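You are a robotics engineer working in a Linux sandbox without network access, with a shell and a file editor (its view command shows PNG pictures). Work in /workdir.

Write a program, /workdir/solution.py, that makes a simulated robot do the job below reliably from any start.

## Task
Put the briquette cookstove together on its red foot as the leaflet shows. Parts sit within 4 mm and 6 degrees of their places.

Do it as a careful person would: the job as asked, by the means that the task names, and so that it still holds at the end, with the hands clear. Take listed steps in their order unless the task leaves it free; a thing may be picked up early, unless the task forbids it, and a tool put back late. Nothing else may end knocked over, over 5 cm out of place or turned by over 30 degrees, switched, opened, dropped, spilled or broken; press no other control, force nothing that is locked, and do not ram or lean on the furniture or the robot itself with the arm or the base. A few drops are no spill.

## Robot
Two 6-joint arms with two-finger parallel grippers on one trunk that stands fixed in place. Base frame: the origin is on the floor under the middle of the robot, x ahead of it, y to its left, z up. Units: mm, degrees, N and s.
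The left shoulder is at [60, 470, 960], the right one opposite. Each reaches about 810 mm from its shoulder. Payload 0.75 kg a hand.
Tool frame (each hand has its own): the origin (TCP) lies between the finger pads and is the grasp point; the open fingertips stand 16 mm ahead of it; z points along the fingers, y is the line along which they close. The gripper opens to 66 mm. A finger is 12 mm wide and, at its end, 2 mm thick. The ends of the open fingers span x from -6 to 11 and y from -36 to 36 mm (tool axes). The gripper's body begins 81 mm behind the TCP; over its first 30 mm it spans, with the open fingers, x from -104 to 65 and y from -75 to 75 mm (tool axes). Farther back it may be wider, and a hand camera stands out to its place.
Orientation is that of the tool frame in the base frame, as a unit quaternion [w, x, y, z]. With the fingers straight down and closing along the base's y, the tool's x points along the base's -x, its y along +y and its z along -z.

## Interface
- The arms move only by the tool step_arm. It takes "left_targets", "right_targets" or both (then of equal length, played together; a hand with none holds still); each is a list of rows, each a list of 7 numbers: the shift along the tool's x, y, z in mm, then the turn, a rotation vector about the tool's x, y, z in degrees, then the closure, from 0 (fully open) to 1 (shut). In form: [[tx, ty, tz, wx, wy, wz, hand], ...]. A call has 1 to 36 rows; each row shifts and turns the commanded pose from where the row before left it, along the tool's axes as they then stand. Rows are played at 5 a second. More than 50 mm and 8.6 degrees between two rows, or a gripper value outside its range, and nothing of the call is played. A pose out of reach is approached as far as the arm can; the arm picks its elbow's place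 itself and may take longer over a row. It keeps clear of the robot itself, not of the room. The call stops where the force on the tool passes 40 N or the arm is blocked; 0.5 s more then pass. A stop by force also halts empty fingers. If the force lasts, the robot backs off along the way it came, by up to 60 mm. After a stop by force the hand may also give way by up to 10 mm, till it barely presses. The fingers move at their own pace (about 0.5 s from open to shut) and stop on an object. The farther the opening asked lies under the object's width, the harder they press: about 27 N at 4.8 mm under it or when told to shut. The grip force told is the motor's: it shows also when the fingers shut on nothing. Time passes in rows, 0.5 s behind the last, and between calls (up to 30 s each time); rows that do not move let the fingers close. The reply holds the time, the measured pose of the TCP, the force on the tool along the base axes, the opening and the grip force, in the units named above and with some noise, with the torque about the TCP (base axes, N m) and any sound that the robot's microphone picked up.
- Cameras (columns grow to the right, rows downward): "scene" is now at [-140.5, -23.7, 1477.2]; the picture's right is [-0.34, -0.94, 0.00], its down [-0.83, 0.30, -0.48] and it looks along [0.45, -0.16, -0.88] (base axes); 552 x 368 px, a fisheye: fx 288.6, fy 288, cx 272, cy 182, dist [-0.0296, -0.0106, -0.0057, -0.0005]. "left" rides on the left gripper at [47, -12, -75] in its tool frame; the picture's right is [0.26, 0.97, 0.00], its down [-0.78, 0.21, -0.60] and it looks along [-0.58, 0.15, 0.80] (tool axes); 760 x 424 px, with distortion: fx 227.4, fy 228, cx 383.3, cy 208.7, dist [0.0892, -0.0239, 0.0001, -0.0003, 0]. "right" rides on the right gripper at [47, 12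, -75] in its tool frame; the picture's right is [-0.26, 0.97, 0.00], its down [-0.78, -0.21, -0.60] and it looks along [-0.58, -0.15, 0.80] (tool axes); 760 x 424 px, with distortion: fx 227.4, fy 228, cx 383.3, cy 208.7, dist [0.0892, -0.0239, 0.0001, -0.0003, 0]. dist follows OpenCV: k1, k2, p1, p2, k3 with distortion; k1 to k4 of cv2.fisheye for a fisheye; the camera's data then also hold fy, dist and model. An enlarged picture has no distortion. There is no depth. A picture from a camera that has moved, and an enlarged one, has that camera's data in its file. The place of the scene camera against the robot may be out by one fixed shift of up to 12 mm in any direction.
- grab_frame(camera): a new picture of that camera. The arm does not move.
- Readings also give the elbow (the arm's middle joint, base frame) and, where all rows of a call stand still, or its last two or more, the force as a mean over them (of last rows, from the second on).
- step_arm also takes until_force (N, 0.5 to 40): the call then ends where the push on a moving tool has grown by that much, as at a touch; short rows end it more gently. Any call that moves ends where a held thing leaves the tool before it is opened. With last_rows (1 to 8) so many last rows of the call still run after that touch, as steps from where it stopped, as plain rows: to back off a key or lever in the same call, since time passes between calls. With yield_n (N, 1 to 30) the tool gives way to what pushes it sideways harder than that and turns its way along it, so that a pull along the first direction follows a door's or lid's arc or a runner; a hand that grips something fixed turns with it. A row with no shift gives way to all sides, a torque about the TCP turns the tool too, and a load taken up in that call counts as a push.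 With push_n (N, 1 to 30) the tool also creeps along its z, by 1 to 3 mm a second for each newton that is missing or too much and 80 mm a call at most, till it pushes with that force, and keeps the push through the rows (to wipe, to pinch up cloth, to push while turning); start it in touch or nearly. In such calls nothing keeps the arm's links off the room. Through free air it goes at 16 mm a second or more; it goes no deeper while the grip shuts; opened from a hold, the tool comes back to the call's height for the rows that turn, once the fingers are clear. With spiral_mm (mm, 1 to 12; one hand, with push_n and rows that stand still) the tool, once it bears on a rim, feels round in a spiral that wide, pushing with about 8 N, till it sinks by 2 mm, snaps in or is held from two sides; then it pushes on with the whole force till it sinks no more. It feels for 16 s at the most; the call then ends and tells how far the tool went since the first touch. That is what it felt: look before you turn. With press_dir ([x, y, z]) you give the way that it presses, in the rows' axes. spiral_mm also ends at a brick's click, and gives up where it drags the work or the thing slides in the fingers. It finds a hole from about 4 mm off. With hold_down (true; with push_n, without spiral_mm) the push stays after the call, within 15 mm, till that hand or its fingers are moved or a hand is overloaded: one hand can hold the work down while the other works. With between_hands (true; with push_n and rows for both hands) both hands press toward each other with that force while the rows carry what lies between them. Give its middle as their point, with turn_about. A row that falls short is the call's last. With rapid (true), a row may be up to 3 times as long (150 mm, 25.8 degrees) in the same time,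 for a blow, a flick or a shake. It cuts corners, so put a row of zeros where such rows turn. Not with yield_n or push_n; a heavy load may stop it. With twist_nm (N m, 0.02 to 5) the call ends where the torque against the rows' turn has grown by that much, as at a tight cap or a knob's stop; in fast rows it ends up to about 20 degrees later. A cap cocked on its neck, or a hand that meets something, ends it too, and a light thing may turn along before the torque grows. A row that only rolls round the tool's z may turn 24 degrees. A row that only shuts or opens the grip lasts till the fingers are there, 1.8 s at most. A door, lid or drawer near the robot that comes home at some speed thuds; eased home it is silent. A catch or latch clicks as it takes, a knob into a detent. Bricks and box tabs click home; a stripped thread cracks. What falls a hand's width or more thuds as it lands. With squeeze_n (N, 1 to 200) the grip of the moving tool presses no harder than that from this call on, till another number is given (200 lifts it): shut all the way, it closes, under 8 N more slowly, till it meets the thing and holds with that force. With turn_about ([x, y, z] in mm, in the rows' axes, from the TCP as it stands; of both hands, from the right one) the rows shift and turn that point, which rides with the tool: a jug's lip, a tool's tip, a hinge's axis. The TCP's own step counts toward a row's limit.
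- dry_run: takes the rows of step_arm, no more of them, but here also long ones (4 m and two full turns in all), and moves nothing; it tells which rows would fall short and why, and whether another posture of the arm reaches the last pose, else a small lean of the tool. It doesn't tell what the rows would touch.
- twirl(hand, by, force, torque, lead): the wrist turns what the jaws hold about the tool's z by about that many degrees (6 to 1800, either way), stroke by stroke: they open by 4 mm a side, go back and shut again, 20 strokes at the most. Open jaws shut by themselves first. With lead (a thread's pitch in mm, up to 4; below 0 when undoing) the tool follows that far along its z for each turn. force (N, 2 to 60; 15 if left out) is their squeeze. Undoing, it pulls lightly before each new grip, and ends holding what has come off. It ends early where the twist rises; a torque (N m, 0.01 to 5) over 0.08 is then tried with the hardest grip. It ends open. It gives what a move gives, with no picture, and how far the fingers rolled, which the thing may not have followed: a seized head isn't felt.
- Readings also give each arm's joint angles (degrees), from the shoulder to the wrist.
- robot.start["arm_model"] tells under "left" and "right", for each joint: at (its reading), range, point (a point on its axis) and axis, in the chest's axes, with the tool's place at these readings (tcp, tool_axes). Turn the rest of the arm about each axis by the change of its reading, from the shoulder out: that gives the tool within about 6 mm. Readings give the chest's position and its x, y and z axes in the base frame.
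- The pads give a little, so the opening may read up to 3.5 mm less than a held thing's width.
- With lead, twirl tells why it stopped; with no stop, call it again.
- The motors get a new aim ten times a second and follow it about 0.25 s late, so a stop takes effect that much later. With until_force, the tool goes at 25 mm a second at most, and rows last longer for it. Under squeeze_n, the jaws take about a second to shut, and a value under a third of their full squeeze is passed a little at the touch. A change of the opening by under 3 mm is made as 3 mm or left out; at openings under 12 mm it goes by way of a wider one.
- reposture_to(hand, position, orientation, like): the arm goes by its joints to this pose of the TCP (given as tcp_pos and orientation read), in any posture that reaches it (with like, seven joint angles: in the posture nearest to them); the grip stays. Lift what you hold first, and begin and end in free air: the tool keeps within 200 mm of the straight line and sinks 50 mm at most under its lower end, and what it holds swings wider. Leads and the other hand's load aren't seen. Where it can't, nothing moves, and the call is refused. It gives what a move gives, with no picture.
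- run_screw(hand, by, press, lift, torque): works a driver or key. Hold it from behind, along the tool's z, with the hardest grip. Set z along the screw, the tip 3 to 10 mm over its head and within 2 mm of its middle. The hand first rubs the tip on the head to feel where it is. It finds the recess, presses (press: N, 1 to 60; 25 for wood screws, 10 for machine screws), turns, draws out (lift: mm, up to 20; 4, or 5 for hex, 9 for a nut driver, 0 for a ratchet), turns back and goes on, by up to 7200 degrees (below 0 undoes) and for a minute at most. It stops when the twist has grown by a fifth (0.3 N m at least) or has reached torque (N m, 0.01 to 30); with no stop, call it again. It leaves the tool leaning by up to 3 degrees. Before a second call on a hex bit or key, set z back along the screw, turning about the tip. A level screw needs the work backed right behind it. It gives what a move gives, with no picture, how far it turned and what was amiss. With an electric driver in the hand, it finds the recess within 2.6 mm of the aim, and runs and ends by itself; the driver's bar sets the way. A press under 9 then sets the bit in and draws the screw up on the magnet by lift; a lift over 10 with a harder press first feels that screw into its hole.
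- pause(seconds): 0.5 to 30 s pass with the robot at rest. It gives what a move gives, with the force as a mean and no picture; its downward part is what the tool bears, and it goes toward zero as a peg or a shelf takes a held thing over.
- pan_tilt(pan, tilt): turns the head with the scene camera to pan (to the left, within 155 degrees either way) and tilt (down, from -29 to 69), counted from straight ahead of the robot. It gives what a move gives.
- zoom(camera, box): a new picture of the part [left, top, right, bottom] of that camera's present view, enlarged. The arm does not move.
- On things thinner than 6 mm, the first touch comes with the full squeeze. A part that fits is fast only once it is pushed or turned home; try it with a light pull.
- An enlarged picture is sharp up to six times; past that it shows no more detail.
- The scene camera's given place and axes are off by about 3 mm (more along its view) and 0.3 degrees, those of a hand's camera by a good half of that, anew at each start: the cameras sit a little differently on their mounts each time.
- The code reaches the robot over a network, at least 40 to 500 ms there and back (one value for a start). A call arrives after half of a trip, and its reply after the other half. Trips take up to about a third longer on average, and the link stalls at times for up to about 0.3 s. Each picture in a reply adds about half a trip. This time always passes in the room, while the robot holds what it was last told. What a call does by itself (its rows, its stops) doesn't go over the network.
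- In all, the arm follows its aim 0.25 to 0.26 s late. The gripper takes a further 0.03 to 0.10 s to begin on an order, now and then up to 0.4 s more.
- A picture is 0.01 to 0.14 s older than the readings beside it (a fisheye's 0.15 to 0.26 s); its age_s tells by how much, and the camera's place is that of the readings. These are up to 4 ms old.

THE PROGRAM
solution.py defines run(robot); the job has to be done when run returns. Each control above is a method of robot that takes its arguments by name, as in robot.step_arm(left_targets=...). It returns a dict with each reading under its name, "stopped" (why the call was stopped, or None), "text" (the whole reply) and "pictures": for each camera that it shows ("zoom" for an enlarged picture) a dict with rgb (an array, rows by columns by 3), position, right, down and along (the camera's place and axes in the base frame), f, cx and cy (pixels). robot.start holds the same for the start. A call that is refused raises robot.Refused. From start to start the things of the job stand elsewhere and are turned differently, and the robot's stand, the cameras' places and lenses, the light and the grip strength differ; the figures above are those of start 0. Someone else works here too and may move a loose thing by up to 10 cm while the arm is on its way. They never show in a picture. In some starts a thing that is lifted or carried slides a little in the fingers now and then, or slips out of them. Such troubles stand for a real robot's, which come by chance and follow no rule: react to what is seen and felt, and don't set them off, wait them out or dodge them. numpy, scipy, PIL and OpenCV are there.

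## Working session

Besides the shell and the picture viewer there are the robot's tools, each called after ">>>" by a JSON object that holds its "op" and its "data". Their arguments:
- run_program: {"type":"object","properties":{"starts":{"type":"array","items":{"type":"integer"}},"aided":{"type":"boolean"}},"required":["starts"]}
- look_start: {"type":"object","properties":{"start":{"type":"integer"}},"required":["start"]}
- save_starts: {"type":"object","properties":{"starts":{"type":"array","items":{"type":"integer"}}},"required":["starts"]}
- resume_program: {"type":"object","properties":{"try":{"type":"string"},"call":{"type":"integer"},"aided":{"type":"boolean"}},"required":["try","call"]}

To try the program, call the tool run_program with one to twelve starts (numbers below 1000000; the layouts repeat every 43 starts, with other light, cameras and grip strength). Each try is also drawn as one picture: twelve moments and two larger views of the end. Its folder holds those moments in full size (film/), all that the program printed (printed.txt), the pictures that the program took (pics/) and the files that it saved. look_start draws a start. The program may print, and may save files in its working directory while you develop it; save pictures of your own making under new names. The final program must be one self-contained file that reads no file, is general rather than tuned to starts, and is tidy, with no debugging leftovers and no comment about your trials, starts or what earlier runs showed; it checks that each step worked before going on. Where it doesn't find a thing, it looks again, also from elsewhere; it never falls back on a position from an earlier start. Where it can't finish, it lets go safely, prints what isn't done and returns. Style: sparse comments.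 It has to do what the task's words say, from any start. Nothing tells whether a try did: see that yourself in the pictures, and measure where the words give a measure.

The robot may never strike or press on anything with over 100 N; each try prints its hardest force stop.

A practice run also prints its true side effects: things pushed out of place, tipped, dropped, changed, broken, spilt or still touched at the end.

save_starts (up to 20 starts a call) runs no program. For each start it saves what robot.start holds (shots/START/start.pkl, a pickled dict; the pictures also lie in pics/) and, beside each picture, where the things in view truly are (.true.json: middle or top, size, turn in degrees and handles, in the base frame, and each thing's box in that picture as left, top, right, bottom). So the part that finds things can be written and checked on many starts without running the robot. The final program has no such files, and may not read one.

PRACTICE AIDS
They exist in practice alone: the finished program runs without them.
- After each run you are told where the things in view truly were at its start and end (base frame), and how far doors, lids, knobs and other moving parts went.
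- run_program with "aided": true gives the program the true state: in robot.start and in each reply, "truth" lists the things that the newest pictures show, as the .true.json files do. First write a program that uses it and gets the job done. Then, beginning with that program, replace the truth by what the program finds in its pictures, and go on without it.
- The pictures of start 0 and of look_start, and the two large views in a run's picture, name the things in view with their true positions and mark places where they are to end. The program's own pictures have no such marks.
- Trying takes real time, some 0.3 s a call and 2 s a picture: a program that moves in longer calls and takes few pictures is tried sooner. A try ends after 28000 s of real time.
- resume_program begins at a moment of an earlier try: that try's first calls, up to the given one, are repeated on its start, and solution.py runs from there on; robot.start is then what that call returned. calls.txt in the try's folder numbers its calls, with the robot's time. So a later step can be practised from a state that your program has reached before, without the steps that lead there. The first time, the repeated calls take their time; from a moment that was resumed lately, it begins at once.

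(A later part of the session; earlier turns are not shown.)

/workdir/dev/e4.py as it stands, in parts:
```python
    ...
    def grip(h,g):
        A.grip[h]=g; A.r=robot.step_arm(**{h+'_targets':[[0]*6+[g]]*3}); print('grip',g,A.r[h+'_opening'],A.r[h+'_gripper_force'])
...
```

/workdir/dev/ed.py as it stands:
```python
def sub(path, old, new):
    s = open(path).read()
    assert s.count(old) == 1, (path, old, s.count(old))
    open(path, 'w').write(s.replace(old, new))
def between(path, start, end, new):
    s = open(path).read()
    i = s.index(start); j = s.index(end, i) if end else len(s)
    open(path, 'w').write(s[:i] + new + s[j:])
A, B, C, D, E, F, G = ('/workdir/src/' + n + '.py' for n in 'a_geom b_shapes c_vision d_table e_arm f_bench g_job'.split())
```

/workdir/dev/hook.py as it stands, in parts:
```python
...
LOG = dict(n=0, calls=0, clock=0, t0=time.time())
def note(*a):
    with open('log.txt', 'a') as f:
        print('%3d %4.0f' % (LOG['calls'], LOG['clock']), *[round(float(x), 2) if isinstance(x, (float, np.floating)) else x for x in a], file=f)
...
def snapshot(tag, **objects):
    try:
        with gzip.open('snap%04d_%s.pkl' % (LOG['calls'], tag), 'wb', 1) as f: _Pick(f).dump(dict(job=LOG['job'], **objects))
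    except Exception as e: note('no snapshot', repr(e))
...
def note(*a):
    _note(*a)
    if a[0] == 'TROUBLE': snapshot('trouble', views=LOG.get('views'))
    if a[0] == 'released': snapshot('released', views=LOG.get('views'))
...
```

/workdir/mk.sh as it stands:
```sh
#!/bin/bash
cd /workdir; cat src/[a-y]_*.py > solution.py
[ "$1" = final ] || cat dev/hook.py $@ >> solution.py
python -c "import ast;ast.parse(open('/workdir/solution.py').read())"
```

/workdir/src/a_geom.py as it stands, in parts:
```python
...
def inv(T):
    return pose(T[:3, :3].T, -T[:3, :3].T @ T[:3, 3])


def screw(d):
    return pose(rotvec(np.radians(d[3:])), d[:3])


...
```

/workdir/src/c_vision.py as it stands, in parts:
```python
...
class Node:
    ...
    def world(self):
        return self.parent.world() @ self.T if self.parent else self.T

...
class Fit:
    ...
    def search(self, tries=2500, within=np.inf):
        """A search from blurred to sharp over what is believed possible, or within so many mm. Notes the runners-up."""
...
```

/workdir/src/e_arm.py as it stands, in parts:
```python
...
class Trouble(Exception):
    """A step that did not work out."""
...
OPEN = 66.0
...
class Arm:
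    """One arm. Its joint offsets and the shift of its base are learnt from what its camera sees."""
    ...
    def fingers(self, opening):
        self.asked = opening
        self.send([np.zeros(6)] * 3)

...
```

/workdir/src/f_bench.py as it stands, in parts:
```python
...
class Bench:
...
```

View /workdir/runs/028_start59/film.png

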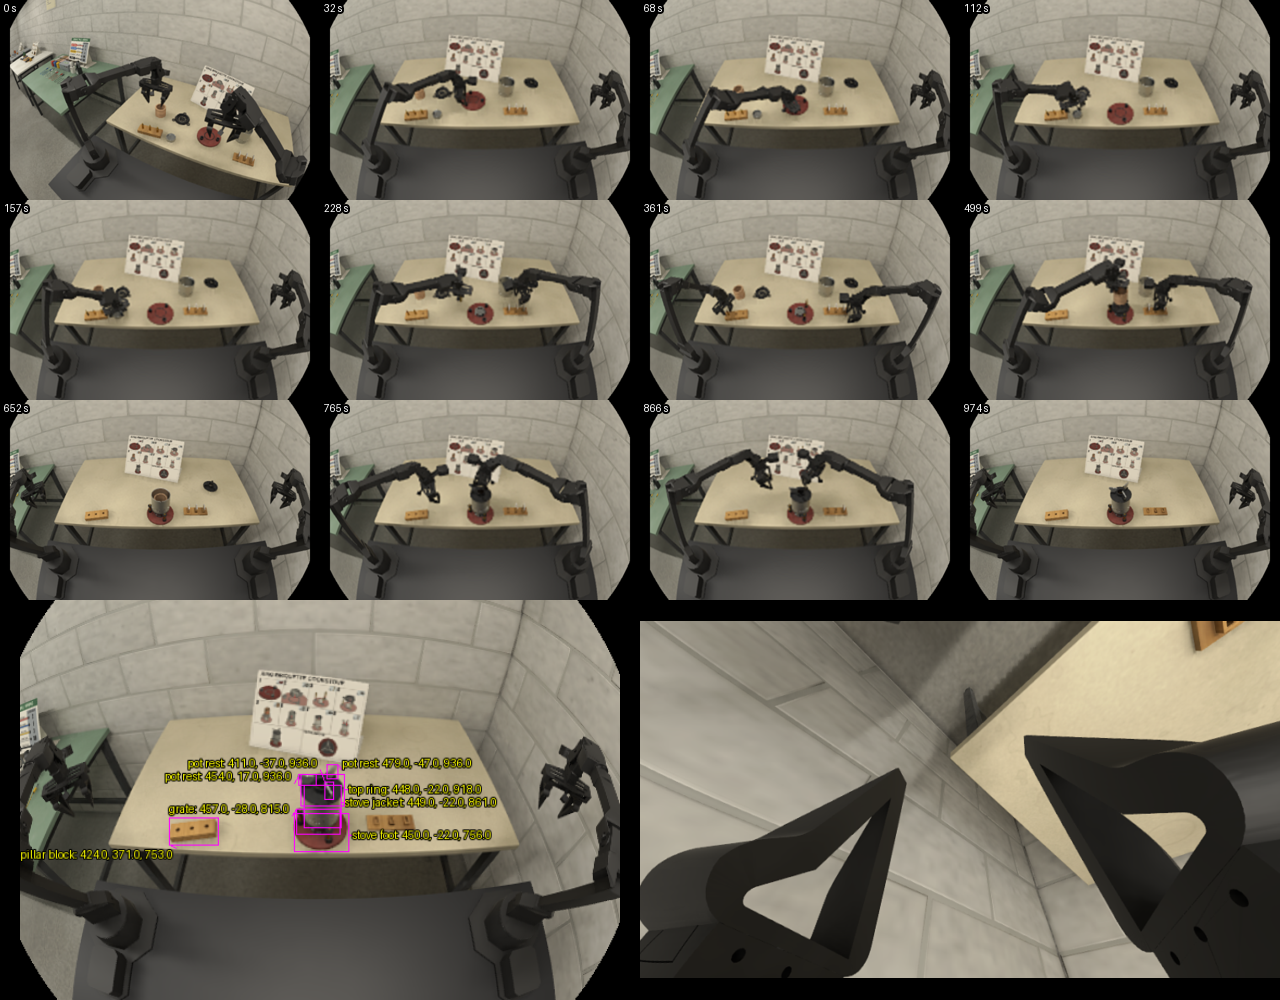

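```bash
cd /workdir && python - <<'E'
import glob,re
for f in sorted(glob.glob('runs/02[2348]_start*/log.txt')+glob.glob('runs/01[5-9]_start*/log.txt')):
    L=open(f).read().split('\n'); last='';plan=''
    for i,l in enumerate(L):
        if ' plan ' in l: plan=' '.join(l.split()[3:5]+l.split()[6:])
        if 'STOPPED' in l or 'slid in' in l or 'slipped' in l or 'been moved' in l or 'not seen' in l:
            print(f[5:-8], plan,'| after', last[:40], '|', l[:75])
        elif re.search(r'at grip|held \[|align|released|down \[|towed',l): last=l
E
```

```text
016_start0 right cup width 58 low 7 tilt 0.0 | after  40   61    down [1.9 0.7 1.5] [-0.7  0. |  49   74 TROUBLE the foot is not seen where it should be
016_start0 left pillar width 12 low 30 tilt 27.0 | after 208  290 released pillar [ 0.2  0.2 -0.  | 211  290 TROUBLE the ring has been moved
016_start0 left pillar width 12 low 30 tilt 0.0 | after 313  433 released pillar [ 0.5 -0.1  0.3 | 316  433 TROUBLE the ring has been moved
016_start11 right cup width 58 low 7 tilt 0.0 | after  38   50    down [0.6 1.3 0.7] [-2.8  0. |  47   60 TROUBLE the foot is not seen where it should be
016_start14 right jacket width 3 low 77 tilt 0.0 | after 408  491 released jacket [ 0.5 -0.3  0.5 | 411  491 TROUBLE the ring has been moved
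016_start5 left pillar width 12 low 30 tilt 18.0 | after 296  385 released pillar [ 0.2 -0.2  0.2 | 299  385 TROUBLE the ring has been moved
016_start7 right cup width 58 low 7 tilt 18.0 | after  63   80 released cup [ 0.6  0.   0.2 -0 |  66   80 TROUBLE the ring has been moved
016_start7 left pillar width 12 low 30 tilt 18.0 | after 202  249 released pillar [ 0.1 -0.1  0.2 | 205  249 TROUBLE the ring has been moved
016_start7 left grate width 8.3 low 7.5 tilt 0.0 | after 298  371 released grate [-0.5 -0.5  0.   | 301  371 TROUBLE the ring has been moved
016_start7 left liner width 8 low 52 tilt 18.0 | after 352  445 released liner [ 0.7  1.2 -0.3  | 355  445 TROUBLE the ring has been moved
016_start7 right jacket width 3 low 77 tilt 0.0 | after 408  520 released jacket [ 0.7  0.1 -0.  | 411  520 TROUBLE the ring has been moved
016_start7 right rest width 42 low 28 tilt 9.0 | after 509  666 at grip [0.3 0.4 0.2] | 515  670 TROUBLE the holder has been moved
016_start7 right rest width 42 low 28 tilt 9.0 | after 509  666 at grip [0.3 0.4 0.2] | 530  701 TROUBLE the holder has been moved
019_start1 right cup width 58 low 7 tilt 45.0 | after  |  22   32 TROUBLE the cup is not seen where it should be
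019_start13 right cup width 58 low 7 tilt 0.0 | after  36   45    down [ 0.7  0.9 -0.1] [0.9 1 |  45   53 TROUBLE the foot is not seen where it should be
019_start13 left pillar width 12 low 30 tilt 0.0 | after 298  318 align [ 3.  -0.5 40. ] | 306  327 STOPPED stopped in row 2 (left hand): the force on the tool passed
019_start17  | after  |  22   30 TROUBLE the foot is not seen where it should be
019_start17 left grate width 8.3 low 7.5 tilt 18.0 | after 670  933 at grip [-0.8 -0.2  1.3] | 673  939 STOPPED stopped in row 7 (left hand): the force on the tool passed
019_start17 left grate width 8.3 low 7.5 tilt 18.0 | after 670  933 at grip [-0.8 -0.2  1.3] | 677  946 STOPPED stopped in row 4 (left hand): the force on the tool passed
019_start17 left grate width 8.3 low 7.5 tilt 18.0 | after 670  933 at grip [-0.8 -0.2  1.3] | 680  950 STOPPED stopped in row 4 (left hand): the force on the tool passed
019_start17 right rest width 42 low 28 tilt 9.0 | after 909 1320 at grip [-0.   0.2  0.1] | 911 1324 STOPPED stopped in row 5 (right hand): the held thing left the too
019_start19 left liner width 8 low 52 tilt 9.0 | after 308  461 released grate [ 0.5 -0.4 -0.2  | 313  471 TROUBLE the liner is not seen where it should be
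019_start3 left pillar width 12 low 30 tilt 0.0 | after 291  357 align [ 2.5 -2.  36.1] | 295  362 STOPPED stopped in row 1 (left hand): the force on the tool passed
019_start8 left pillar width 12 low 30 tilt 0.0 | after 259  393 align [ 1.4  4.7 -2.8] | 264  400 TROUBLE the pillar is not seen on its seat
019_start9 right cup width 58 low 7 tilt 0.0 | after 152  163 released cup [0.  1.2 0.1 0.4 0 | 155  163 TROUBLE the ring has been moved
022_start13 left grate width 8.3 low 7.5 tilt 0.0 | after 312  371    down [-0.6 -0.6 11.4] [ 1.8  | 313  373 STOPPED stopped in row 2 (left hand): the held thing left the tool
022_start17 left grate width 8.3 low 7.5 tilt 18.0 | after 282  398 at grip [-0.7 -0.2 -0.6] | 286  405 STOPPED stopped in row 3 (left hand): the force on the tool passed
022_start17 left grate width 8.3 low 7.5 tilt 18.0 | after 282  398 at grip [-0.7 -0.2 -0.6] | 289  410 STOPPED stopped in row 5 (left hand): the arm was blocked; the com
022_start17 left grate width 8.3 low 7.5 tilt 18.0 | after 282  398 at grip [-0.7 -0.2 -0.6] | 292  416 STOPPED stopped in row 6 (left hand): the force on the tool passed
022_start20 right jacket width 3 low 77 tilt 18.0 | after 418  519 released liner [ 0.2 -0.2 -0.2  | 423  528 TROUBLE the jacket is not seen where it should be
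022_start21 right ring width 44 low 18 tilt 18.0 | after 379  511 released jacket [-0.1  0.9  0.4 | 395  535 STOPPED stopped in row 2 (right hand): the force on the tool passe
022_start27 left cup width 58 low 8 tilt 18.0 | after 109  142 align [ 2.5  7.6 26.4] 1.3 | 115  155 TROUBLE the foot is not seen where it should be
022_start27 left cup width 58 low 8 tilt 18.0 | after 132  199 align [-6.7 -0.6 22.4] 0.92 | 136  207 TROUBLE the foot is not seen where it should be
022_start27 left cup width 58 low 8 tilt 18.0 | after 158  261 align [-0.   0.3 13.1] 0.21 | 164  271 TROUBLE the foot is not seen where it should be
022_start27 left cup width 58 low 8 tilt 18.0 | after 188  324 align [-8.1  8.5  1.9] 5.22 | 194  334 TROUBLE the cup is not seen where it should be
022_start27 left cup width 58 low 8 tilt 18.0 | after 217  387 align [-0.3  1.3 15.7] 3.05 | 222  397 TROUBLE the foot is not seen where it should be
022_start27 left cup width 58 low 8 tilt 18.0 | after 269  505 align [-9.4 -0.7 23.6] 1.15 | 274  514 TROUBLE the foot is not seen where it should be
022_start27 left cup width 58 low 8 tilt 18.0 | after 297  566 align [ 1.5  0.1 14.6] 1.1 | 302  576 TROUBLE the foot is not seen where it should be
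022_start27 left cup width 58 low 8 tilt 18.0 | after 325  627 align [ 0.1  1.4 12.1] 0.92 | 328  633 TROUBLE the foot is not seen where it should be
022_start27 left cup width 58 low 8 tilt 18.0 | after 395  775 align [-2.3  1.3 28.8] 4.31 | 400  784 TROUBLE the foot is not seen where it should be
022_start27 left cup width 58 low 8 tilt 18.0 | after 422  836 align [ 0.1  0.4 16.8] 0.34 | 430  848 TROUBLE the foot is not seen where it should be
022_start27 left cup width 58 low 8 tilt 18.0 | after 422  836 align [ 0.1  0.4 16.8] 0.34 |     raise Trouble('the %s is not seen where it should be' % fit.missed[0].n
022_start27 left cup width 58 low 8 tilt 18.0 | after 422  836 align [ 0.1  0.4 16.8] 0.34 | <run_path>.Trouble: the foot is not seen where it should be
022_start8  | after  52   70    towed [397.8 -85.8] 107.07 [ |  58   74 TROUBLE the jacket has been moved
023_start1 right cup width 58 low 8 tilt 45.0 | after  |  24   36 TROUBLE the cup is not seen where it should be
023_start1 right cup width 58 low 8 tilt 45.0 | after  |  34   54 TROUBLE the cup is not seen where it should be
023_start1 right cup width 58 low 8 tilt 45.0 | after  |  44   71 TROUBLE the cup is not seen where it should be
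023_start1 right cup width 58 low 8 tilt 45.0 | after  |  54   89 TROUBLE the cup is not seen where it should be
023_start1 right cup width 58 low 8 tilt 45.0 | after  |  64  107 TROUBLE the cup is not seen where it should be
023_start1 right cup width 58 low 8 tilt 45.0 | after  |  74  125 TROUBLE the cup is not seen where it should be
023_start1 right cup width 58 low 8 tilt 45.0 | after  |  84  143 TROUBLE the cup is not seen where it should be
023_start1 right cup width 58 low 8 tilt 45.0 | after  |  94  161 TROUBLE the cup is not seen where it should be
023_start1 right cup width 58 low 8 tilt 45.0 | after  | 104  179 TROUBLE the cup is not seen where it should be
023_start1 right cup width 58 low 8 tilt 45.0 | after  | 114  197 TROUBLE the cup is not seen where it should be
023_start1 right cup width 58 low 8 tilt 45.0 | after  | 124  215 TROUBLE the cup is not seen where it should be
023_start1 right cup width 58 low 8 tilt 45.0 | after  | 134  234 TROUBLE the cup is not seen where it should be
023_start1 right cup width 58 low 8 tilt 45.0 | after  | 144  252 TROUBLE the cup is not seen where it should be
023_start1 right cup width 58 low 8 tilt 45.0 | after  |     raise Trouble('the %s is not seen where it should be' % fit.missed[0].n
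023_start1 right cup width 58 low 8 tilt 45.0 | after  | <run_path>.Trouble: the cup is not seen where it should be
023_start17 left pillar width 12 low 30 tilt 18.0 | after 200  325 align [-0.4  0.4 20.9] 0.94 | 201  338 STOPPED stopped in row 1 (left hand): the held thing left the tool
023_start17 right ring width 44 low 18 tilt 18.0 | after 437  703 released jacket [ 0.7  0.3  0.6 | 442  714 TROUBLE the ring is not seen where it should be
023_start2 left pillar width 12 low 30 tilt 27.0 | after 160  171 held [-0.2 -0.4  0.8 -0.5  0.3  | 169  192 TROUBLE the liner has been moved
023_start29 left pillar width 12 low 30 tilt 27.0 | after 116  147 at grip [-0.6 -0.8  0.1] | 118  152 STOPPED stopped in row 7 (left hand): the held thing left the tool
023_start5 right jacket width 3 low 77 tilt 18.0 | after 421  596 released liner [ 0.9  0.6 -0.1  | 426  603 TROUBLE the jacket is not seen where it should be
023_start5 right jacket width 3 low 77 tilt 18.0 | after 461  652    down [ 2.9 -1.5  2.4] [-4.   | 465  657 TROUBLE the jacket slid in the fingers
024_start1 left grate width 8.3 low 7.5 tilt 9.0 | after 218  326 at grip [-0.4  0.2 -0.6] | 221  332 STOPPED stopped in row 2 (left hand): the held thing left the tool
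024_start1 right rest width 42 low 28 tilt 27.0 | after 464  728 at grip [ 0.1 -0.3 -0.6] | 466  731 STOPPED stopped in row 5 (right hand): the held thing left the too
024_start1 right rest width 42 low 28 tilt 27.0 | after 731 1060 at grip [-0.7 -0.3 -1.1] | 733 1064 STOPPED stopped in row 5 (right hand): the held thing left the too
024_start1 right rest width 42 low 28 tilt 27.0 | after 905 1291 at grip [-1.1  0.  -1.6] | 907 1295 STOPPED stopped in row 7 (right hand): the held thing left the too
024_start51 right jacket width 3 low 77 tilt 0.0 | after 383  597 held [ -2.2   0.6 -19.3   0.5   | 393  628 STOPPED stopped in row 4 (right hand): the held thing left the too
024_start51 right jacket width 3 low 77 tilt 0.0 | after 383  597 held [ -2.2   0.6 -19.3   0.5   | 427  674 TROUBLE the jacket has been moved
024_start51 right jacket width 3 low 77 tilt 0.0 | after 383  597 held [ -2.2   0.6 -19.3   0.5   | 455  705 TROUBLE the jacket has been moved
024_start51 right jacket width 3 low 77 tilt 0.0 | after 383  597 held [ -2.2   0.6 -19.3   0.5   | 483  736 TROUBLE the jacket has been moved
024_start51 right jacket width 3 low 77 tilt 0.0 | after 383  597 held [ -2.2   0.6 -19.3   0.5   | 511  767 TROUBLE the jacket has been moved
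024_start51 left jacket width 3 low 77 tilt 18.0 | after 383  597 held [ -2.2   0.6 -19.3   0.5   | 529  784 TROUBLE the jacket is not seen where it should be
024_start51 left jacket width 3 low 77 tilt 18.0 | after 383  597 held [ -2.2   0.6 -19.3   0.5   | 539  797 TROUBLE the jacket is not seen where it should be
024_start51 left jacket width 3 low 77 tilt 18.0 | after 383  597 held [ -2.2   0.6 -19.3   0.5   | 549  809 TROUBLE the jacket is not seen where it should be
024_start51 left jacket width 3 low 77 tilt 18.0 | after 383  597 held [ -2.2   0.6 -19.3   0.5   | 559  821 TROUBLE the jacket is not seen where it should be
024_start51 left jacket width 3 low 77 tilt 18.0 | after 383  597 held [ -2.2   0.6 -19.3   0.5   | 569  833 TROUBLE the jacket is not seen where it should be
024_start51 left jacket width 3 low 77 tilt 18.0 | after 383  597 held [ -2.2   0.6 -19.3   0.5   | 579  846 TROUBLE the jacket is not seen where it should be
024_start51 left jacket width 3 low 77 tilt 18.0 | after 383  597 held [ -2.2   0.6 -19.3   0.5   | 589  858 TROUBLE the jacket is not seen where it should be
024_start51 left jacket width 3 low 77 tilt 18.0 | after 383  597 held [ -2.2   0.6 -19.3   0.5   |     raise Trouble('the %s is not seen where it should be' % fit.missed[0].n
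024_start51 left jacket width 3 low 77 tilt 18.0 | after 383  597 held [ -2.2   0.6 -19.3   0.5   | <run_path>.Trouble: the jacket is not seen where it should be
024_start52 right jacket width 3 low 77 tilt 0.0 | after  30   50 held [ 0.4  1.  -0.3  0.3  0.3  |  31   63 STOPPED stopped in row 5 (right hand): the held thing left the too
024_start52 right cup width 58 low 8 tilt 0.0 | after 157  233 held [ 1.1  0.2  0.3  0.  -0.5  | 158  239 STOPPED stopped in row 18 (right hand): the held thing left the to
024_start54 right cup width 58 low 8 tilt 0.0 | after 143  186 released cup [ 0.   0.3  0.2 -0 | 146  186 TROUBLE the liner has been moved
024_start59 right jacket width 3 low 77 tilt 18.0 | after 408  595 released jacket [-0.5  0.5  0.8 | 411  595 TROUBLE the ring has been moved
024_start59 right ring width 44 low 18 tilt 45.0 | after 435  634 held [ 0.6 -1.2 -0.5 -0.2 -0.3  | 436  642 STOPPED stopped in row 32 (right hand): the held thing left the to
024_start61 right cup width 58 low 8 tilt 0.0 | after  42   77    down [ 1.7 -0.5  1.9] [-2.5  |  49   88 TROUBLE the cup is not seen where it should be
024_start62 left pillar width 12 low 30 tilt 27.0 | after 156  208 held [-0.   0.4  0.8  0.3  0.1  | 162  230 TROUBLE the foot is not seen where it should be
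024_start62 left pillar width 12 low 30 tilt 27.0 | after 156  208 held [-0.   0.4  0.8  0.3  0.1  | 167  251 TROUBLE the jacket has been moved
024_start62 left pillar width 12 low 30 tilt 27.0 | after 156  208 held [-0.   0.4  0.8  0.3  0.1  | 172  253 TROUBLE the jacket has been moved
024_start62 left pillar width 12 low 30 tilt 27.0 | after 156  208 held [-0.   0.4  0.8  0.3  0.1  | 177  256 TROUBLE the jacket has been moved
024_start62 left pillar width 12 low 30 tilt 27.0 | after 156  208 held [-0.   0.4  0.8  0.3  0.1  | 182  258 TROUBLE the jacket has been moved
024_start62 left pillar width 12 low 30 tilt 27.0 | after 156  208 held [-0.   0.4  0.8  0.3  0.1  | 187  260 TROUBLE the jacket has been moved
024_start62 left pillar width 12 low 30 tilt 27.0 | after 156  208 held [-0.   0.4  0.8  0.3  0.1  |     raise Trouble('the %s has been moved' % thing.name)
024_start62 left pillar width 12 low 30 tilt 27.0 | after 156  208 held [-0.   0.4  0.8  0.3  0.1  | <run_path>.Trouble: the jacket has been moved
028_start47 right cup width 58 low 8 tilt 27.0 | after 112  158    towed [406.8 -32.8] -7.59 [  | 125  177 TROUBLE the cup is not seen where it should be
028_start51 left liner width 8 low 52 tilt 9.0 | after 314  373    down [ 1.3 -0.1  0.3] [2.2 0 | 318  378 TROUBLE the liner slid in the fingers
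028_start51 right jacket width 3 low 77 tilt 9.0 | after 384  463 held [ 0.8  1.1  0.1  0.1 -0.1  | 386  473 STOPPED stopped in row 5 (right hand): the held thing left the too
028_start56 left liner width 8 low 52 tilt 9.0 | after 351  584 held [ 0.7 -0.2  0.3  0.2 -0.2  | 353  593 STOPPED stopped in row 7 (left hand): the held thing left the tool
028_start59 left cup width 58 low 8 tilt 18.0 | after  89  124 held [ 0.3  0.5  0.7 -0.4  0.5  |  90  126 STOPPED stopped in row 5 (left hand): the held thing left the tool
028_start59 right ring width 44 low 18 tilt 36.0 | after 444  634 held [ 0.4 -0.8 -0.5  0.1 -0.1  | 445  637 STOPPED stopped in row 6 (right hand): the held thing left the too
028_start59 right rest width 42 low 28 tilt 27.0 | after 556  802 at grip [-1.2 -0.3 -1.1] | 558  806 STOPPED stopped in row 7 (right hand): the held thing left the too
028_start62 right cup width 58 low 8 tilt 9.0 | after 140  184 released cup [-0.7  0.3  0.1 -0 | 143  184 TROUBLE the grate has been moved
```

```bash
cd /workdir && cat > dev/fault.py <<'E'


# ---- practice only: lets a carried part fall, to exercise the recovery
FAULT = dict(plan=None, at=None)
_travel, _send, _survey = Bench.travel, Arm.send, Bench.survey
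def _faulty_travel(self, arm, T, first=True):
    if FAULT['plan'] is None:
        s = self.robot.start; FAULT['rng'] = rng = np.random.default_rng(int(abs(s['left_tcp_pos'][0] * 1000 + s['right_tcp_pos'][1] * 37)) + SALT)
        FAULT['plan'] = list(PLANS[rng.integers(len(PLANS))]); FAULT['skip'] = False; note('FAULT plan', FAULT['plan'])
    if arm.held and arm.held.name in FAULT['plan'] and sys._getframe(1).f_code.co_name == 'insert':
        FAULT['skip'] = not FAULT['skip']
        if FAULT['skip']:
            FAULT['plan'].remove(arm.held.name); FAULT['at'] = (arm, FAULT['rng'].uniform() ** POWER)
    elif arm.held and sys._getframe(1).f_code.co_name == 'insert': FAULT['skip'] = False
    return _travel(self, arm, T, first)
def _faulty_send(self, rows):
    if not FAULT['at'] or FAULT['at'][0] is not self: return _send(self, rows)
    k = int(FAULT['at'][1] * len(rows)); FAULT['at'] = None; rows = list(rows); more = rows[k:k + 3] + [np.zeros(6)] * 2
    for row in rows[:k + 3:-1] + rows[k + 3:k + 4]: self.commanded = self.commanded @ inv(screw(row))
    if k: _send(self, rows[:k])
    note('FAULT drop', self.held.name, 'row', k, 'of', len(rows), 'at', self.held.world()[:3, 3])
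    snapshot('drop')
    self.asked = min(self.grip.width + 4, OPEN); _send(self, more); self.fingers(0)
    raise Trouble('the %s was let fall' % self.held.name)
def _told_survey(self):
    try: return _survey(self)
    finally:
        if FAULT['plan'] is not None:
            r = self.robot.grab_frame(camera='scene'); LOG['truth'] = r.get('truth')
            note('TRUTH', [(t['name'], *[t[k] for k in t if k in ('middle', 'top', 'size', 'turn')]) for t in r.get('truth') or []] if isinstance(r.get('truth'), list) else r.get('truth'))
            note('MISSING', [t.name for t in self.missing])
Bench.travel, Arm.send, Bench.survey = _faulty_travel, _faulty_send, _told_survey
import sys
SALT, POWER = 0, 1.3
PLANS = [['pillar', 'pillar', 'rest', 'rest'], ['cup', 'grate', 'liner', 'jacket', 'ring', 'rest'], ['pillar', 'rest'], ['rest', 'rest', 'rest'], ['liner', 'jacket', 'ring', 'rest']]
E
ls shots/0 shots/0/pics; head -c 900 shots/0/pics/*scene.true.json; ./mk.sh dev/fault.py
```

```text
shots/0:
pics
start.pkl

shots/0/pics:
000_left.json
000_left.png
000_left.true.json
000_right.json
000_right.png
000_right.true.json
000_scene.json
000_scene.png
000_scene.true.json
{"time_s": 0.0, "things": [{"name": "stove foot", "centre": [559.0, 2.0, 756.0], "size": [160.0, 160.0, 32.0], "yaw": -93.0, "tilt": 0, "foot_top_z": [740.0, 772.0], "box": [176, 95, 222, 134]}, {"name": "ash cup", "centre": [411.0, -43.0, 751.0], "size": [58.0, 58.0, 22.0], "yaw": -24.0, "tilt": 0, "foot_top_z": [740.0, 762.0], "box": [212, 132, 230, 151]}, {"name": "pillar", "centre": [402.0, 397.0, 778.0], "size": [12.0, 12.0, 64.0], "yaw": -97.0, "tilt": 0, "foot_top_z": [746.0, 810.0], "box": [90, 175, 99, 184]}, {"name": "pillar", "centre": [395.0, 349.0, 778.0], "size": [12.0, 12.0, 64.0], "yaw": -97.0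, "tilt": 0, "foot_top_z": [746.0, 810.0], "box": [101, 171, 110, 181]}, {"name": "pillar", "centre": [389.0, 301.0, 778.0], "size": [12.0, 12.0, 64.0], "yaw": -97.0, "tilt": 0, "foot_top_z": [746.0, 810.0], "box": [114, 168, 123, 178]}, {"name": "grate", "centre": [614.0, 197.0, 749
```

```bash
cd /workdir && python - <<'E'
exec(open('/workdir/dev/ed.py').read())
P='/workdir/dev/fault.py'
sub(P, "rows[:k + 3:-1] + rows[k + 3:k + 4]", "rows[k + 3:][::-1]")
between(P, "            r = self.robot.grab_frame", "            note('MISSING'", '''            t = self.robot.grab_frame(camera='scene').get('truth') or []
            t = t.get('things', t.get('scene', [])) if isinstance(t, dict) else t
            try: note('TRUTH', *['%s %s y%d t%d;' % (x['name'].split()[-1], [int(c) for c in x['centre']], x['yaw'], x['tilt']) for x in t])
            except Exception: note('TRUTH', t)
''')
E
./mk.sh dev/fault.py
```

```text
(no output)
```

>>> {"op": "run_program", "data": {"starts": [44,46,53,54,55,57,63,64,65,66,67,68], "aided": true}}

```text
start 44: the program ran to its end; ended at 628 s after 356 calls; force stops 0; side effects: none; picture: runs/029_start44/film.png
truly, at the start (base frame, mm): stove foot middle [428.0, -20.0, 756.0], turned -97.0 degrees; ash cup middle [632.0, -66.0, 751.0], turned -164.0 degrees; pillar middle [362.0, 294.0, 778.0], turned -81.0 degrees; pillar middle [370.0, 246.0, 778.0], turned -81.0 degrees; pillar middle [377.0, 199.0, 778.0], turned -81.0 degrees; grate middle [513.0, 180.0, 749.0], turned -133.0 degrees; clay liner middle [538.0, 375.0, 776.0], turned 83.0 degrees; stove jacket middle [563.0, -244.0, 790.0], turned 17.0 degrees; top ring middle [586.0, -450.0, 755.0], turned -82.0 degrees; pot rest middle [356.0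, -244.0, 770.0], turned -107.0 degrees; pot rest middle [342.0, -290.0, 770.0], turned -107.0 degrees; pot rest middle [328.0, -336.0, 770.0], turned -107.0 degrees; pillar block middle [370.0, 246.0, 753.0], turned -81.0 degrees; slotted holder middle [342.0, -290.0, 751.0], turned -107.0 degrees
truly, at the end (base frame, mm): stove foot middle [428.0, -20.0, 756.0], turned -97.0 degrees; ash cup middle [427.0, -21.0, 765.0], turned 158.0 degrees; pillar middle [424.0, 339.0, 746.0], turned 118.0 degrees; pillar middle [488.0, -28.0, 786.0], turned 54.0 degrees; grate middle [513.0, 180.0, 749.0], turned -133.0 degrees; clay liner middle [538.0, 375.0, 776.0], turned 83.0 degrees; stove jacket middle [563.0, -244.0, 790.0], turned 17.0 degrees; top ring middle [586.0, -450.0, 755.0], turned -82.0 degrees; pot rest middle [356.0, -244.0, 770.0], turned -107.0 degrees; pot rest middle [342.0, -290.0, 770.0], turned -107.0 degrees; pot rest middle [328.0, -336.0, 770.0], turned -107.0 degrees; slotted holder middle [342.0, -290.0, 751.0], turned -107.0 degrees; pillar block middle [370.0, 245.0, 753.0], turned -81.0 degrees
Stopped: the pillar is not seen where it should be. Not done: pillar, grate, liner, jacket, ring, rest, check.

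start 46: the program ran to its end; ended at 709 s after 446 calls; force stops 0; side effects: none; picture: runs/029_start46/film.png
truly, at the start (base frame, mm): stove foot middle [545.0, 59.0, 756.0], turned -102.0 degrees; ash cup middle [289.0, 39.0, 751.0], turned 130.0 degrees; pillar middle [364.0, 476.0, 778.0], turned -86.0 degrees; pillar middle [367.0, 428.0, 778.0], turned -86.0 degrees; pillar middle [370.0, 380.0, 778.0], turned -86.0 degrees; grate middle [503.0, 291.0, 749.0], turned 74.0 degrees; clay liner middle [506.0, 435.0, 776.0], turned -57.0 degrees; stove jacket middle [472.0, -160.0, 790.0], turned 71.0 degrees; top ring middle [493.0, -437.0, 755.0], turned 171.0 degrees; pot rest middle [353.0, -127.0, 770.0], turned -88.0 degrees; pot rest middle [354.0, -175.0, 770.0], turned -88.0 degrees; pot rest middle [356.0, -222.0, 770.0], turned -88.0 degrees; pillar block middle [367.0, 428.0, 753.0], turned -86.0 degrees; slotted holder middle [354.0, -175.0, 751.0], turned -88.0 degrees
truly, at the end (base frame, mm): stove foot middle [414.0, -5.0, 756.0], turned -107.0 degrees; ash cup middle [414.0, -6.0, 765.0], turned 128.0 degrees; pillar middle [355.0, 451.0, 772.0], turned -148.0 degrees; grate middle [503.0, 291.0, 749.0], turned 74.0 degrees; clay liner middle [506.0, 435.0, 776.0], turned -57.0 degrees; stove jacket middle [472.0, -160.0, 790.0], turned 71.0 degrees; top ring middle [493.0, -437.0, 755.0], turned 171.0 degrees; pot rest middle [353.0, -127.0, 770.0], turned -88.0 degrees; pot rest middle [354.0, -175.0, 770.0], turned -88.0 degrees; pot rest middle [356.0, -222.0, 770.0], turned -88.0 degrees; pillar block middle [368.0, 429.0, 753.0], turned -87.0 degrees
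Stopped: the pillar is not seen where it should be. Not done: pillar, grate, liner, jacket, ring, rest, check.

start 53: the program ran to its end; ended at 824 s after 561 calls; force stops 0; side effects: none; picture: runs/029_start53/film.png
truly, at the start (base frame, mm): stove foot middle [439.0, -50.0, 756.0], turned -8.0 degrees; ash cup middle [631.0, -72.0, 751.0], turned -24.0 degrees; pillar middle [370.0, 319.0, 778.0], turned -82.0 degrees; pillar middle [377.0, 272.0, 778.0], turned -82.0 degrees; pillar middle [383.0, 224.0, 778.0], turned -82.0 degrees; grate middle [561.0, 174.0, 749.0], turned 45.0 degrees; clay liner middle [627.0, 339.0, 776.0], turned 84.0 degrees; stove jacket middle [527.0, -228.0, 790.0], turned 111.0 degrees; top ring middle [531.0, -411.0, 755.0], turned 94.0 degrees; pot rest middle [400.0, -226.0, 770.0], turned -97.0 degrees; pot rest middle [393.0, -274.0, 770.0], turned -97.0 degrees; pot rest middle [387.0, -321.0, 770.0], turned -97.0 degrees; pillar block middle [377.0, 272.0, 753.0], turned -82.0 degrees; slotted holder middle [393.0, -274.0, 751.0], turned -97.0 degrees
truly, at the end (base frame, mm): stove foot middle [439.0, -50.0, 756.0], turned -8.0 degrees; ash cup middle [439.0, -50.0, 765.0], turned -46.0 degrees; grate middle [440.0, -41.0, 815.0], turned -8.0 degrees; clay liner middle [634.0, 254.0, 777.0], turned 3.0 degrees; stove jacket middle [527.0, -228.0, 790.0], turned 111.0 degrees; top ring middle [531.0, -411.0, 755.0], turned 94.0 degrees; pot rest middle [387.0, -321.0, 770.0], turned -97.0 degrees; pillar block middle [381.0, 271.0, 753.0], turned -82.0 degrees; slotted holder middle [393.0, -274.0, 751.0], turned -97.0 degrees
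Stopped: the liner is not to be found. Not done: liner, jacket, ring, rest, check.

start 54: the program ran to its end; ended at 619 s after 328 calls; force stops 0; side effects: none; picture: runs/029_start54/film.png
truly, at the start (base frame, mm): stove foot middle [512.0, -74.0, 756.0], turned -90.0 degrees; ash cup middle [371.0, -82.0, 751.0], turned -126.0 degrees; pillar middle [356.0, 243.0, 778.0], turned -62.0 degrees; pillar middle [378.0, 200.0, 778.0], turned -62.0 degrees; pillar middle [400.0, 158.0, 778.0], turned -62.0 degrees; grate middle [552.0, 96.0, 749.0], turned 173.0 degrees; clay liner middle [589.0, 252.0, 776.0], turned -134.0 degrees; stove jacket middle [600.0, -300.0, 790.0], turned 180.0 degrees; top ring middle [447.0, -578.0, 755.0], turned -67.0 degrees; pot rest middle [488.0, -266.0, 770.0], turned -122.0 degrees; pot rest middle [462.0, -307.0, 770.0], turned -122.0 degrees; pillar block middle [378.0, 200.0, 753.0], turned -62.0 degrees; slotted holder middle [462.0, -307.0, 751.0], turned -122.0 degrees
truly, at the end (base frame, mm): stove foot middle [412.0, -14.0, 756.0], turned -61.0 degrees; ash cup middle [408.0, -34.0, 773.0], turned -157.0 degrees; pillar middle [400.0, 158.0, 778.0], turned -62.0 degrees; grate middle [552.0, 96.0, 749.0], turned 173.0 degrees; clay liner middle [589.0, 252.0, 776.0], turned -134.0 degrees; stove jacket middle [600.0, -300.0, 790.0], turned 180.0 degrees; top ring middle [447.0, -578.0, 755.0], turned -67.0 degrees; pot rest middle [488.0, -266.0, 770.0], turned -122.0 degrees; pot rest middle [462.0, -307.0, 770.0], turned -122.0 degrees; pot rest middle [436.0, -347.0, 770.0], turned -122.0 degrees; slotted holder middle [462.0, -307.0, 751.0], turned -122.0 degrees
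Stopped: the cup is not seen where it should be. Not done: cup, pillar, grate, liner, jacket, ring, rest, check.

start 55: the program ran to its end; ended at 791 s after 487 calls; force stops 0; side effects: none; picture: runs/029_start55/film.png
truly, at the start (base frame, mm): stove foot middle [568.0, -68.0, 756.0], turned 109.0 degrees; ash cup middle [386.0, -53.0, 751.0], turned 169.0 degrees; pillar middle [409.0, 308.0, 778.0], turned -92.0 degrees; pillar middle [407.0, 260.0, 778.0], turned -92.0 degrees; pillar middle [405.0, 212.0, 778.0], turned -92.0 degrees; grate middle [542.0, 165.0, 749.0], turned -100.0 degrees; clay liner middle [395.0, 61.0, 776.0], turned 111.0 degrees; stove jacket middle [636.0, -277.0, 790.0], turned 142.0 degrees; top ring middle [587.0, -482.0, 755.0], turned 112.0 degrees; pot rest middle [417.0, -274.0, 770.0], turned -72.0 degrees; pot rest middle [432.0, -319.0, 770.0], turned -72.0 degrees; pot rest middle [447.0, -365.0, 770.0], turned -72.0 degrees; pillar block middle [407.0, 260.0, 753.0], turned -92.0 degrees; slotted holder middle [432.0, -319.0, 751.0], turned -72.0 degrees
truly, at the end (base frame, mm): stove foot middle [418.0, -28.0, 756.0], turned 78.0 degrees; ash cup middle [418.0, -27.0, 765.0], turned 172.0 degrees; pillar middle [413.0, 250.0, 772.0], turned -142.0 degrees; grate middle [542.0, 165.0, 749.0], turned -100.0 degrees; clay liner middle [544.0, 320.0, 776.0], turned 140.0 degrees; stove jacket middle [636.0, -277.0, 790.0], turned 142.0 degrees; top ring middle [587.0, -482.0, 755.0], turned 112.0 degrees; pot rest middle [417.0, -274.0, 770.0], turned -72.0 degrees; pot rest middle [432.0, -319.0, 770.0], turned -72.0 degrees; pot rest middle [447.0, -365.0, 770.0], turned -72.0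 degrees; slotted holder middle [432.0, -319.0, 751.0], turned -72.0 degrees; pillar block middle [407.0, 261.0, 753.0], turned -93.0 degrees
Stopped: the pillar is not seen where it should be. Not done: pillar, grate, liner, jacket, ring, rest, check.

start 57: the program ran to its end; ended at 626 s after 421 calls; force stops 0; side effects: none; picture: runs/029_start57/film.png
truly, at the start (base frame, mm): stove foot middle [408.0, -105.0, 756.0], turned -91.0 degrees; ash cup middle [595.0, 243.0, 751.0], turned -53.0 degrees; pillar middle [364.0, 326.0, 778.0], turned -104.0 degrees; pillar middle [352.0, 279.0, 778.0], turned -104.0 degrees; pillar middle [341.0, 233.0, 778.0], turned -104.0 degrees; grate middle [565.0, 81.0, 749.0], turned 32.0 degrees; clay liner middle [464.0, 349.0, 776.0], turned 75.0 degrees; stove jacket middle [584.0, -221.0, 790.0], turned 88.0 degrees; top ring middle [430.0, -557.0, 755.0], turned 169.0 degrees; pot rest middle [447.0, -304.0, 770.0], turned -125.0 degrees; pot rest middle [420.0, -344.0, 770.0], turned -125.0 degrees; pot rest middle [392.0, -383.0, 770.0], turned -125.0 degrees; pillar block middle [352.0, 279.0, 753.0], turned -104.0 degrees; slotted holder middle [420.0, -344.0, 751.0], turned -125.0 degrees
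truly, at the end (base frame, mm): stove foot middle [377.0, -60.0, 756.0], turned -91.0 degrees; ash cup middle [377.0, -60.0, 765.0], turned -100.0 degrees; pillar middle [346.0, -111.0, 786.0], turned 158.0 degrees; pillar middle [327.0, 224.0, 772.0], turned -62.0 degrees; pillar middle [436.0, -61.0, 786.0], turned -20.0 degrees; grate middle [565.0, 81.0, 749.0], turned 32.0 degrees; clay liner middle [464.0, 349.0, 776.0], turned 75.0 degrees; stove jacket middle [584.0, -221.0, 790.0], turned 88.0 degrees; top ring middle [430.0, -557.0, 755.0], turned 169.0 degrees; pot rest middle [447.0, -304.0, 770.0], turned -125.0 degrees; pot rest middle [420.0, -344.0, 770.0], turned -125.0 degrees; pot rest middle [392.0, -383.0, 770.0], turned -125.0 degrees; slotted holder middle [420.0, -344.0, 751.0], turned -125.0 degrees; pillar block middle [353.0, 277.0, 753.0], turned -105.0 degrees
Stopped: the pillar is not seen where it should be. Not done: pillar, grate, liner, jacket, ring, rest, check.

start 63: the program ran to its end; ended at 738 s after 349 calls; force stops 0; side effects: none; picture: runs/029_start63/film.png
truly, at the start (base frame, mm): stove foot middle [542.0, -112.0, 756.0], turned -76.0 degrees; ash cup middle [388.0, -127.0, 751.0], turned 164.0 degrees; pillar middle [496.0, 325.0, 778.0], turned -53.0 degrees; pillar middle [525.0, 287.0, 778.0], turned -53.0 degrees; pillar middle [555.0, 249.0, 778.0], turned -53.0 degrees; grate middle [429.0, 79.0, 749.0], turned -79.0 degrees; clay liner middle [582.0, 123.0, 776.0], turned -4.0 degrees; stove jacket middle [664.0, -318.0, 790.0], turned -157.0 degrees; top ring middle [700.0, -485.0, 755.0], turned 74.0 degrees; pot rest middle [497.0, -268.0, 770.0], turned -76.0 degrees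; pot rest middle [509.0, -315.0, 770.0], turned -76.0 degrees; pot rest middle [520.0, -361.0, 770.0], turned -76.0 degrees; pillar block middle [525.0, 287.0, 753.0], turned -53.0 degrees; slotted holder middle [509.0, -315.0, 751.0], turned -76.0 degrees
truly, at the end (base frame, mm): stove foot middle [425.0, -28.0, 756.0], turned -72.0 degrees; ash cup middle [424.0, -27.0, 765.0], turned 92.0 degrees; pillar middle [527.0, 287.0, 778.0], turned -52.0 degrees; grate middle [429.0, 199.0, 749.0], turned -126.0 degrees; clay liner middle [582.0, 123.0, 776.0], turned -4.0 degrees; stove jacket middle [664.0, -318.0, 790.0], turned -157.0 degrees; top ring middle [700.0, -485.0, 755.0], turned 74.0 degrees; pot rest middle [497.0, -268.0, 770.0], turned -76.0 degrees; pot rest middle [509.0, -315.0, 770.0], turned -76.0 degrees; pot rest middle [520.0, -361.0, 770.0], turned -76.0 degrees
Stopped: no grip on the pillar serves. Not done: pillar, grate, liner, jacket, ring, rest, check.

start 64: the program ran to its end; ended at 838 s after 528 calls; force stops 0; side effects: none; picture: runs/029_start64/film.png
truly, at the start (base frame, mm): stove foot middle [365.0, 53.0, 756.0], turned -2.0 degrees; ash cup middle [505.0, -27.0, 751.0], turned -2.0 degrees; pillar middle [407.0, 317.0, 778.0], turned -125.0 degrees; pillar middle [380.0, 278.0, 778.0], turned -125.0 degrees; pillar middle [353.0, 238.0, 778.0], turned -125.0 degrees; grate middle [576.0, 171.0, 749.0], turned -161.0 degrees; clay liner middle [404.0, 450.0, 776.0], turned -177.0 degrees; stove jacket middle [542.0, -190.0, 790.0], turned 16.0 degrees; top ring middle [425.0, -389.0, 755.0], turned -175.0 degrees; pot rest middle [371.0, -123.0, 770.0], turned -100.0 degrees; pot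 rest middle [363.0, -170.0, 770.0], turned -100.0 degrees; pot rest middle [355.0, -217.0, 770.0], turned -100.0 degrees; slotted holder middle [363.0, -170.0, 751.0], turned -100.0 degrees; pillar block middle [380.0, 278.0, 753.0], turned -125.0 degrees
truly, at the end (base frame, mm): stove foot middle [365.0, 52.0, 756.0], turned -2.0 degrees; ash cup middle [365.0, 52.0, 765.0], turned 72.0 degrees; pillar middle [311.0, 25.0, 786.0], turned -163.0 degrees; pillar middle [367.0, 112.0, 786.0], turned -125.0 degrees; grate middle [452.0, 81.0, 765.0], turned 151.0 degrees; clay liner middle [404.0, 450.0, 776.0], turned -177.0 degrees; stove jacket middle [542.0, -190.0, 790.0], turned 16.0 degrees; top ring middle [425.0, -389.0, 755.0], turned -175.0 degrees; pillar block middle [382.0, 277.0, 753.0], turned -125.0 degrees
Stopped: the grate is not to be found. Not done: grate, liner, jacket, ring, rest, check.

start 65: the program ran to its end; ended at 375 s after 384 calls; force stops 0; side effects: none; picture: runs/029_start65/film.png
truly, at the start (base frame, mm): stove foot middle [560.0, -48.0, 756.0], turned 129.0 degrees; ash cup middle [528.0, 140.0, 751.0], turned -62.0 degrees; pillar middle [466.0, 368.0, 778.0], turned -115.0 degrees; pillar middle [446.0, 324.0, 778.0], turned -115.0 degrees; pillar middle [426.0, 281.0, 778.0], turned -115.0 degrees; grate middle [683.0, 155.0, 749.0], turned 90.0 degrees; clay liner middle [598.0, 400.0, 776.0], turned -161.0 degrees; stove jacket middle [652.0, -246.0, 790.0], turned -20.0 degrees; top ring middle [600.0, -435.0, 755.0], turned -97.0 degrees; pot rest middle [466.0, -226.0, 770.0], turned -57.0 degrees; pot rest middle [492.0, -266.0, 770.0], turned -57.0 degrees; pot rest middle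 [518.0, -306.0, 770.0], turned -57.0 degrees; pillar block middle [446.0, 324.0, 753.0], turned -115.0 degrees; slotted holder middle [492.0, -266.0, 751.0], turned -57.0 degrees
truly, at the end (base frame, mm): stove foot middle [445.0, -18.0, 756.0], turned 90.0 degrees; ash cup middle [445.0, -20.0, 765.0], turned -93.0 degrees; grate middle [780.0, 167.0, 749.0], turned 91.0 degrees; clay liner middle [598.0, 400.0, 776.0], turned -161.0 degrees; stove jacket middle [652.0, -246.0, 790.0], turned -20.0 degrees; top ring middle [600.0, -435.0, 755.0], turned -97.0 degrees; pot rest middle [466.0, -226.0, 770.0], turned -57.0 degrees; pot rest middle [492.0, -266.0, 770.0], turned -57.0 degrees; pot rest middle [518.0, -306.0, 770.0], turned -57.0 degrees; pillar block middle [447.0, 326.0, 753.0], turned -115.0 degrees
Stopped: no grip on the grate serves. Not done: grate, liner, jacket, ring, rest, check.

start 66: the program ran to its end; ended at 899 s after 701 calls; force stops 0; side effects: cs jacket on the floor; picture: runs/029_start66/film.png
truly, at the start (base frame, mm): stove foot middle [523.0, -8.0, 756.0], turned -87.0 degrees; ash cup middle [361.0, -26.0, 751.0], turned -120.0 degrees; pillar middle [429.0, 314.0, 778.0], turned -109.0 degrees; pillar middle [413.0, 269.0, 778.0], turned -109.0 degrees; pillar middle [398.0, 223.0, 778.0], turned -109.0 degrees; grate middle [568.0, 190.0, 749.0], turned 31.0 degrees; clay liner middle [574.0, 332.0, 776.0], turned -6.0 degrees; stove jacket middle [548.0, -235.0, 790.0], turned 53.0 degrees; top ring middle [657.0, -392.0, 755.0], turned -108.0 degrees; pot rest middle [358.0, -231.0, 770.0], turned -87.0 degrees; pot rest middle [361.0, -279.0, 770.0], turned -87.0 degrees; pot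 rest middle [364.0, -327.0, 770.0], turned -87.0 degrees; pillar block middle [413.0, 269.0, 753.0], turned -109.0 degrees; slotted holder middle [361.0, -279.0, 751.0], turned -87.0 degrees
truly, at the end (base frame, mm): stove foot middle [413.0, -11.0, 756.0], turned -138.0 degrees; grate middle [416.0, -2.0, 815.0], turned -18.0 degrees; clay liner middle [414.0, -11.0, 847.0], turned -88.0 degrees; stove jacket middle [93.0, -834.0, 50.0], turned -12.0 degrees; top ring middle [665.0, -458.0, 755.0], turned -107.0 degrees; pot rest middle [355.0, -238.0, 770.0], turned -85.0 degrees; pot rest middle [359.0, -281.0, 770.0], turned -85.0 degrees; pot rest middle [363.0, -334.0, 770.0], turned -85.0 degrees; slotted holder middle [358.0, -284.0, 751.0], turned -85.0 degrees; pillar block middle [412.0, 269.0, 753.0], turned -109.0 degrees
Stopped: the jacket is not to be found. Not done: jacket, ring, rest, check.

start 67: the program ran to its end; ended at 1371 s after 809 calls; force stops 0; side effects: cs rest0 on the floor; picture: runs/029_start67/film.png
truly, at the start (base frame, mm): stove foot middle [521.0, -165.0, 756.0], turned -168.0 degrees; ash cup middle [383.0, 20.0, 751.0], turned 39.0 degrees; pillar middle [409.0, 223.0, 778.0], turned -67.0 degrees; pillar middle [428.0, 179.0, 778.0], turned -67.0 degrees; pillar middle [447.0, 135.0, 778.0], turned -67.0 degrees; grate middle [590.0, 31.0, 749.0], turned 117.0 degrees; clay liner middle [560.0, 198.0, 776.0], turned 105.0 degrees; stove jacket middle [556.0, -354.0, 790.0], turned -56.0 degrees; top ring middle [694.0, -529.0, 755.0], turned -126.0 degrees; pot rest middle [389.0, -362.0, 770.0], turned -79.0 degrees; pot rest middle [399.0, -409.0, 770.0], turned -79.0 degrees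; pot rest middle [408.0, -456.0, 770.0], turned -79.0 degrees; pillar block middle [428.0, 179.0, 753.0], turned -67.0 degrees; slotted holder middle [399.0, -409.0, 751.0], turned -79.0 degrees
truly, at the end (base frame, mm): stove foot middle [411.0, -20.0, 756.0], turned 166.0 degrees; grate middle [409.0, -29.0, 815.0], turned 166.0 degrees; stove jacket middle [412.0, -20.0, 861.0], turned -101.0 degrees; top ring middle [413.0, -20.0, 918.0], turned -74.0 degrees; pot rest middle [400.0, -409.0, 770.0], turned -80.0 degrees; pot rest middle [409.0, -456.0, 770.0], turned -80.0 degrees; slotted holder middle [401.0, -408.0, 751.0], turned -80.0 degrees
Stopped: the rest is not to be found. Not done: rest, check.

start 68: the program ran to its end; ended at 930 s after 710 calls; force stops 0; side effects: none; picture: runs/029_start68/film.png
truly, at the start (base frame, mm): stove foot middle [368.0, -113.0, 756.0], turned -170.0 degrees; ash cup middle [388.0, 489.0, 751.0], turned -115.0 degrees; pillar middle [394.0, 359.0, 778.0], turned -99.0 degrees; pillar middle [386.0, 311.0, 778.0], turned -99.0 degrees; pillar middle [379.0, 264.0, 778.0], turned -99.0 degrees; grate middle [528.0, 225.0, 749.0], turned 76.0 degrees; clay liner middle [402.0, 55.0, 776.0], turned 170.0 degrees; stove jacket middle [377.0, -511.0, 790.0], turned 166.0 degrees; top ring middle [546.0, -329.0, 755.0], turned 169.0 degrees; pot rest middle [357.0, -263.0, 770.0], turned -111.0 degrees; pot rest middle [340.0, -308.0, 770.0], turned -111.0 degrees; pot rest middle [323.0, -353.0, 770.0], turned -111.0 degrees; slotted holder middle [340.0, -308.0, 751.0], turned -111.0 degrees; pillar block middle [386.0, 311.0, 753.0], turned -99.0 degrees; leaflet middle [753.0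, -79.0, 873.0], turned -89.0 degrees
truly, at the end (base frame, mm): stove foot middle [342.0, -84.0, 756.0], turned 170.0 degrees; grate middle [335.0, -78.0, 815.0], turned 50.0 degrees; clay liner middle [342.0, -83.0, 847.0], turned 126.0 degrees; stove jacket middle [617.0, -271.0, 790.0], turned -126.0 degrees; top ring middle [545.0, -330.0, 755.0], turned 168.0 degrees; pot rest middle [323.0, -353.0, 770.0], turned -111.0 degrees; pillar block middle [389.0, 313.0, 753.0], turned -100.0 degrees; slotted holder middle [340.0, -308.0, 751.0], turned -111.0 degrees
Stopped: the jacket is not to be found. Not done: jacket, ring, rest, check.
```

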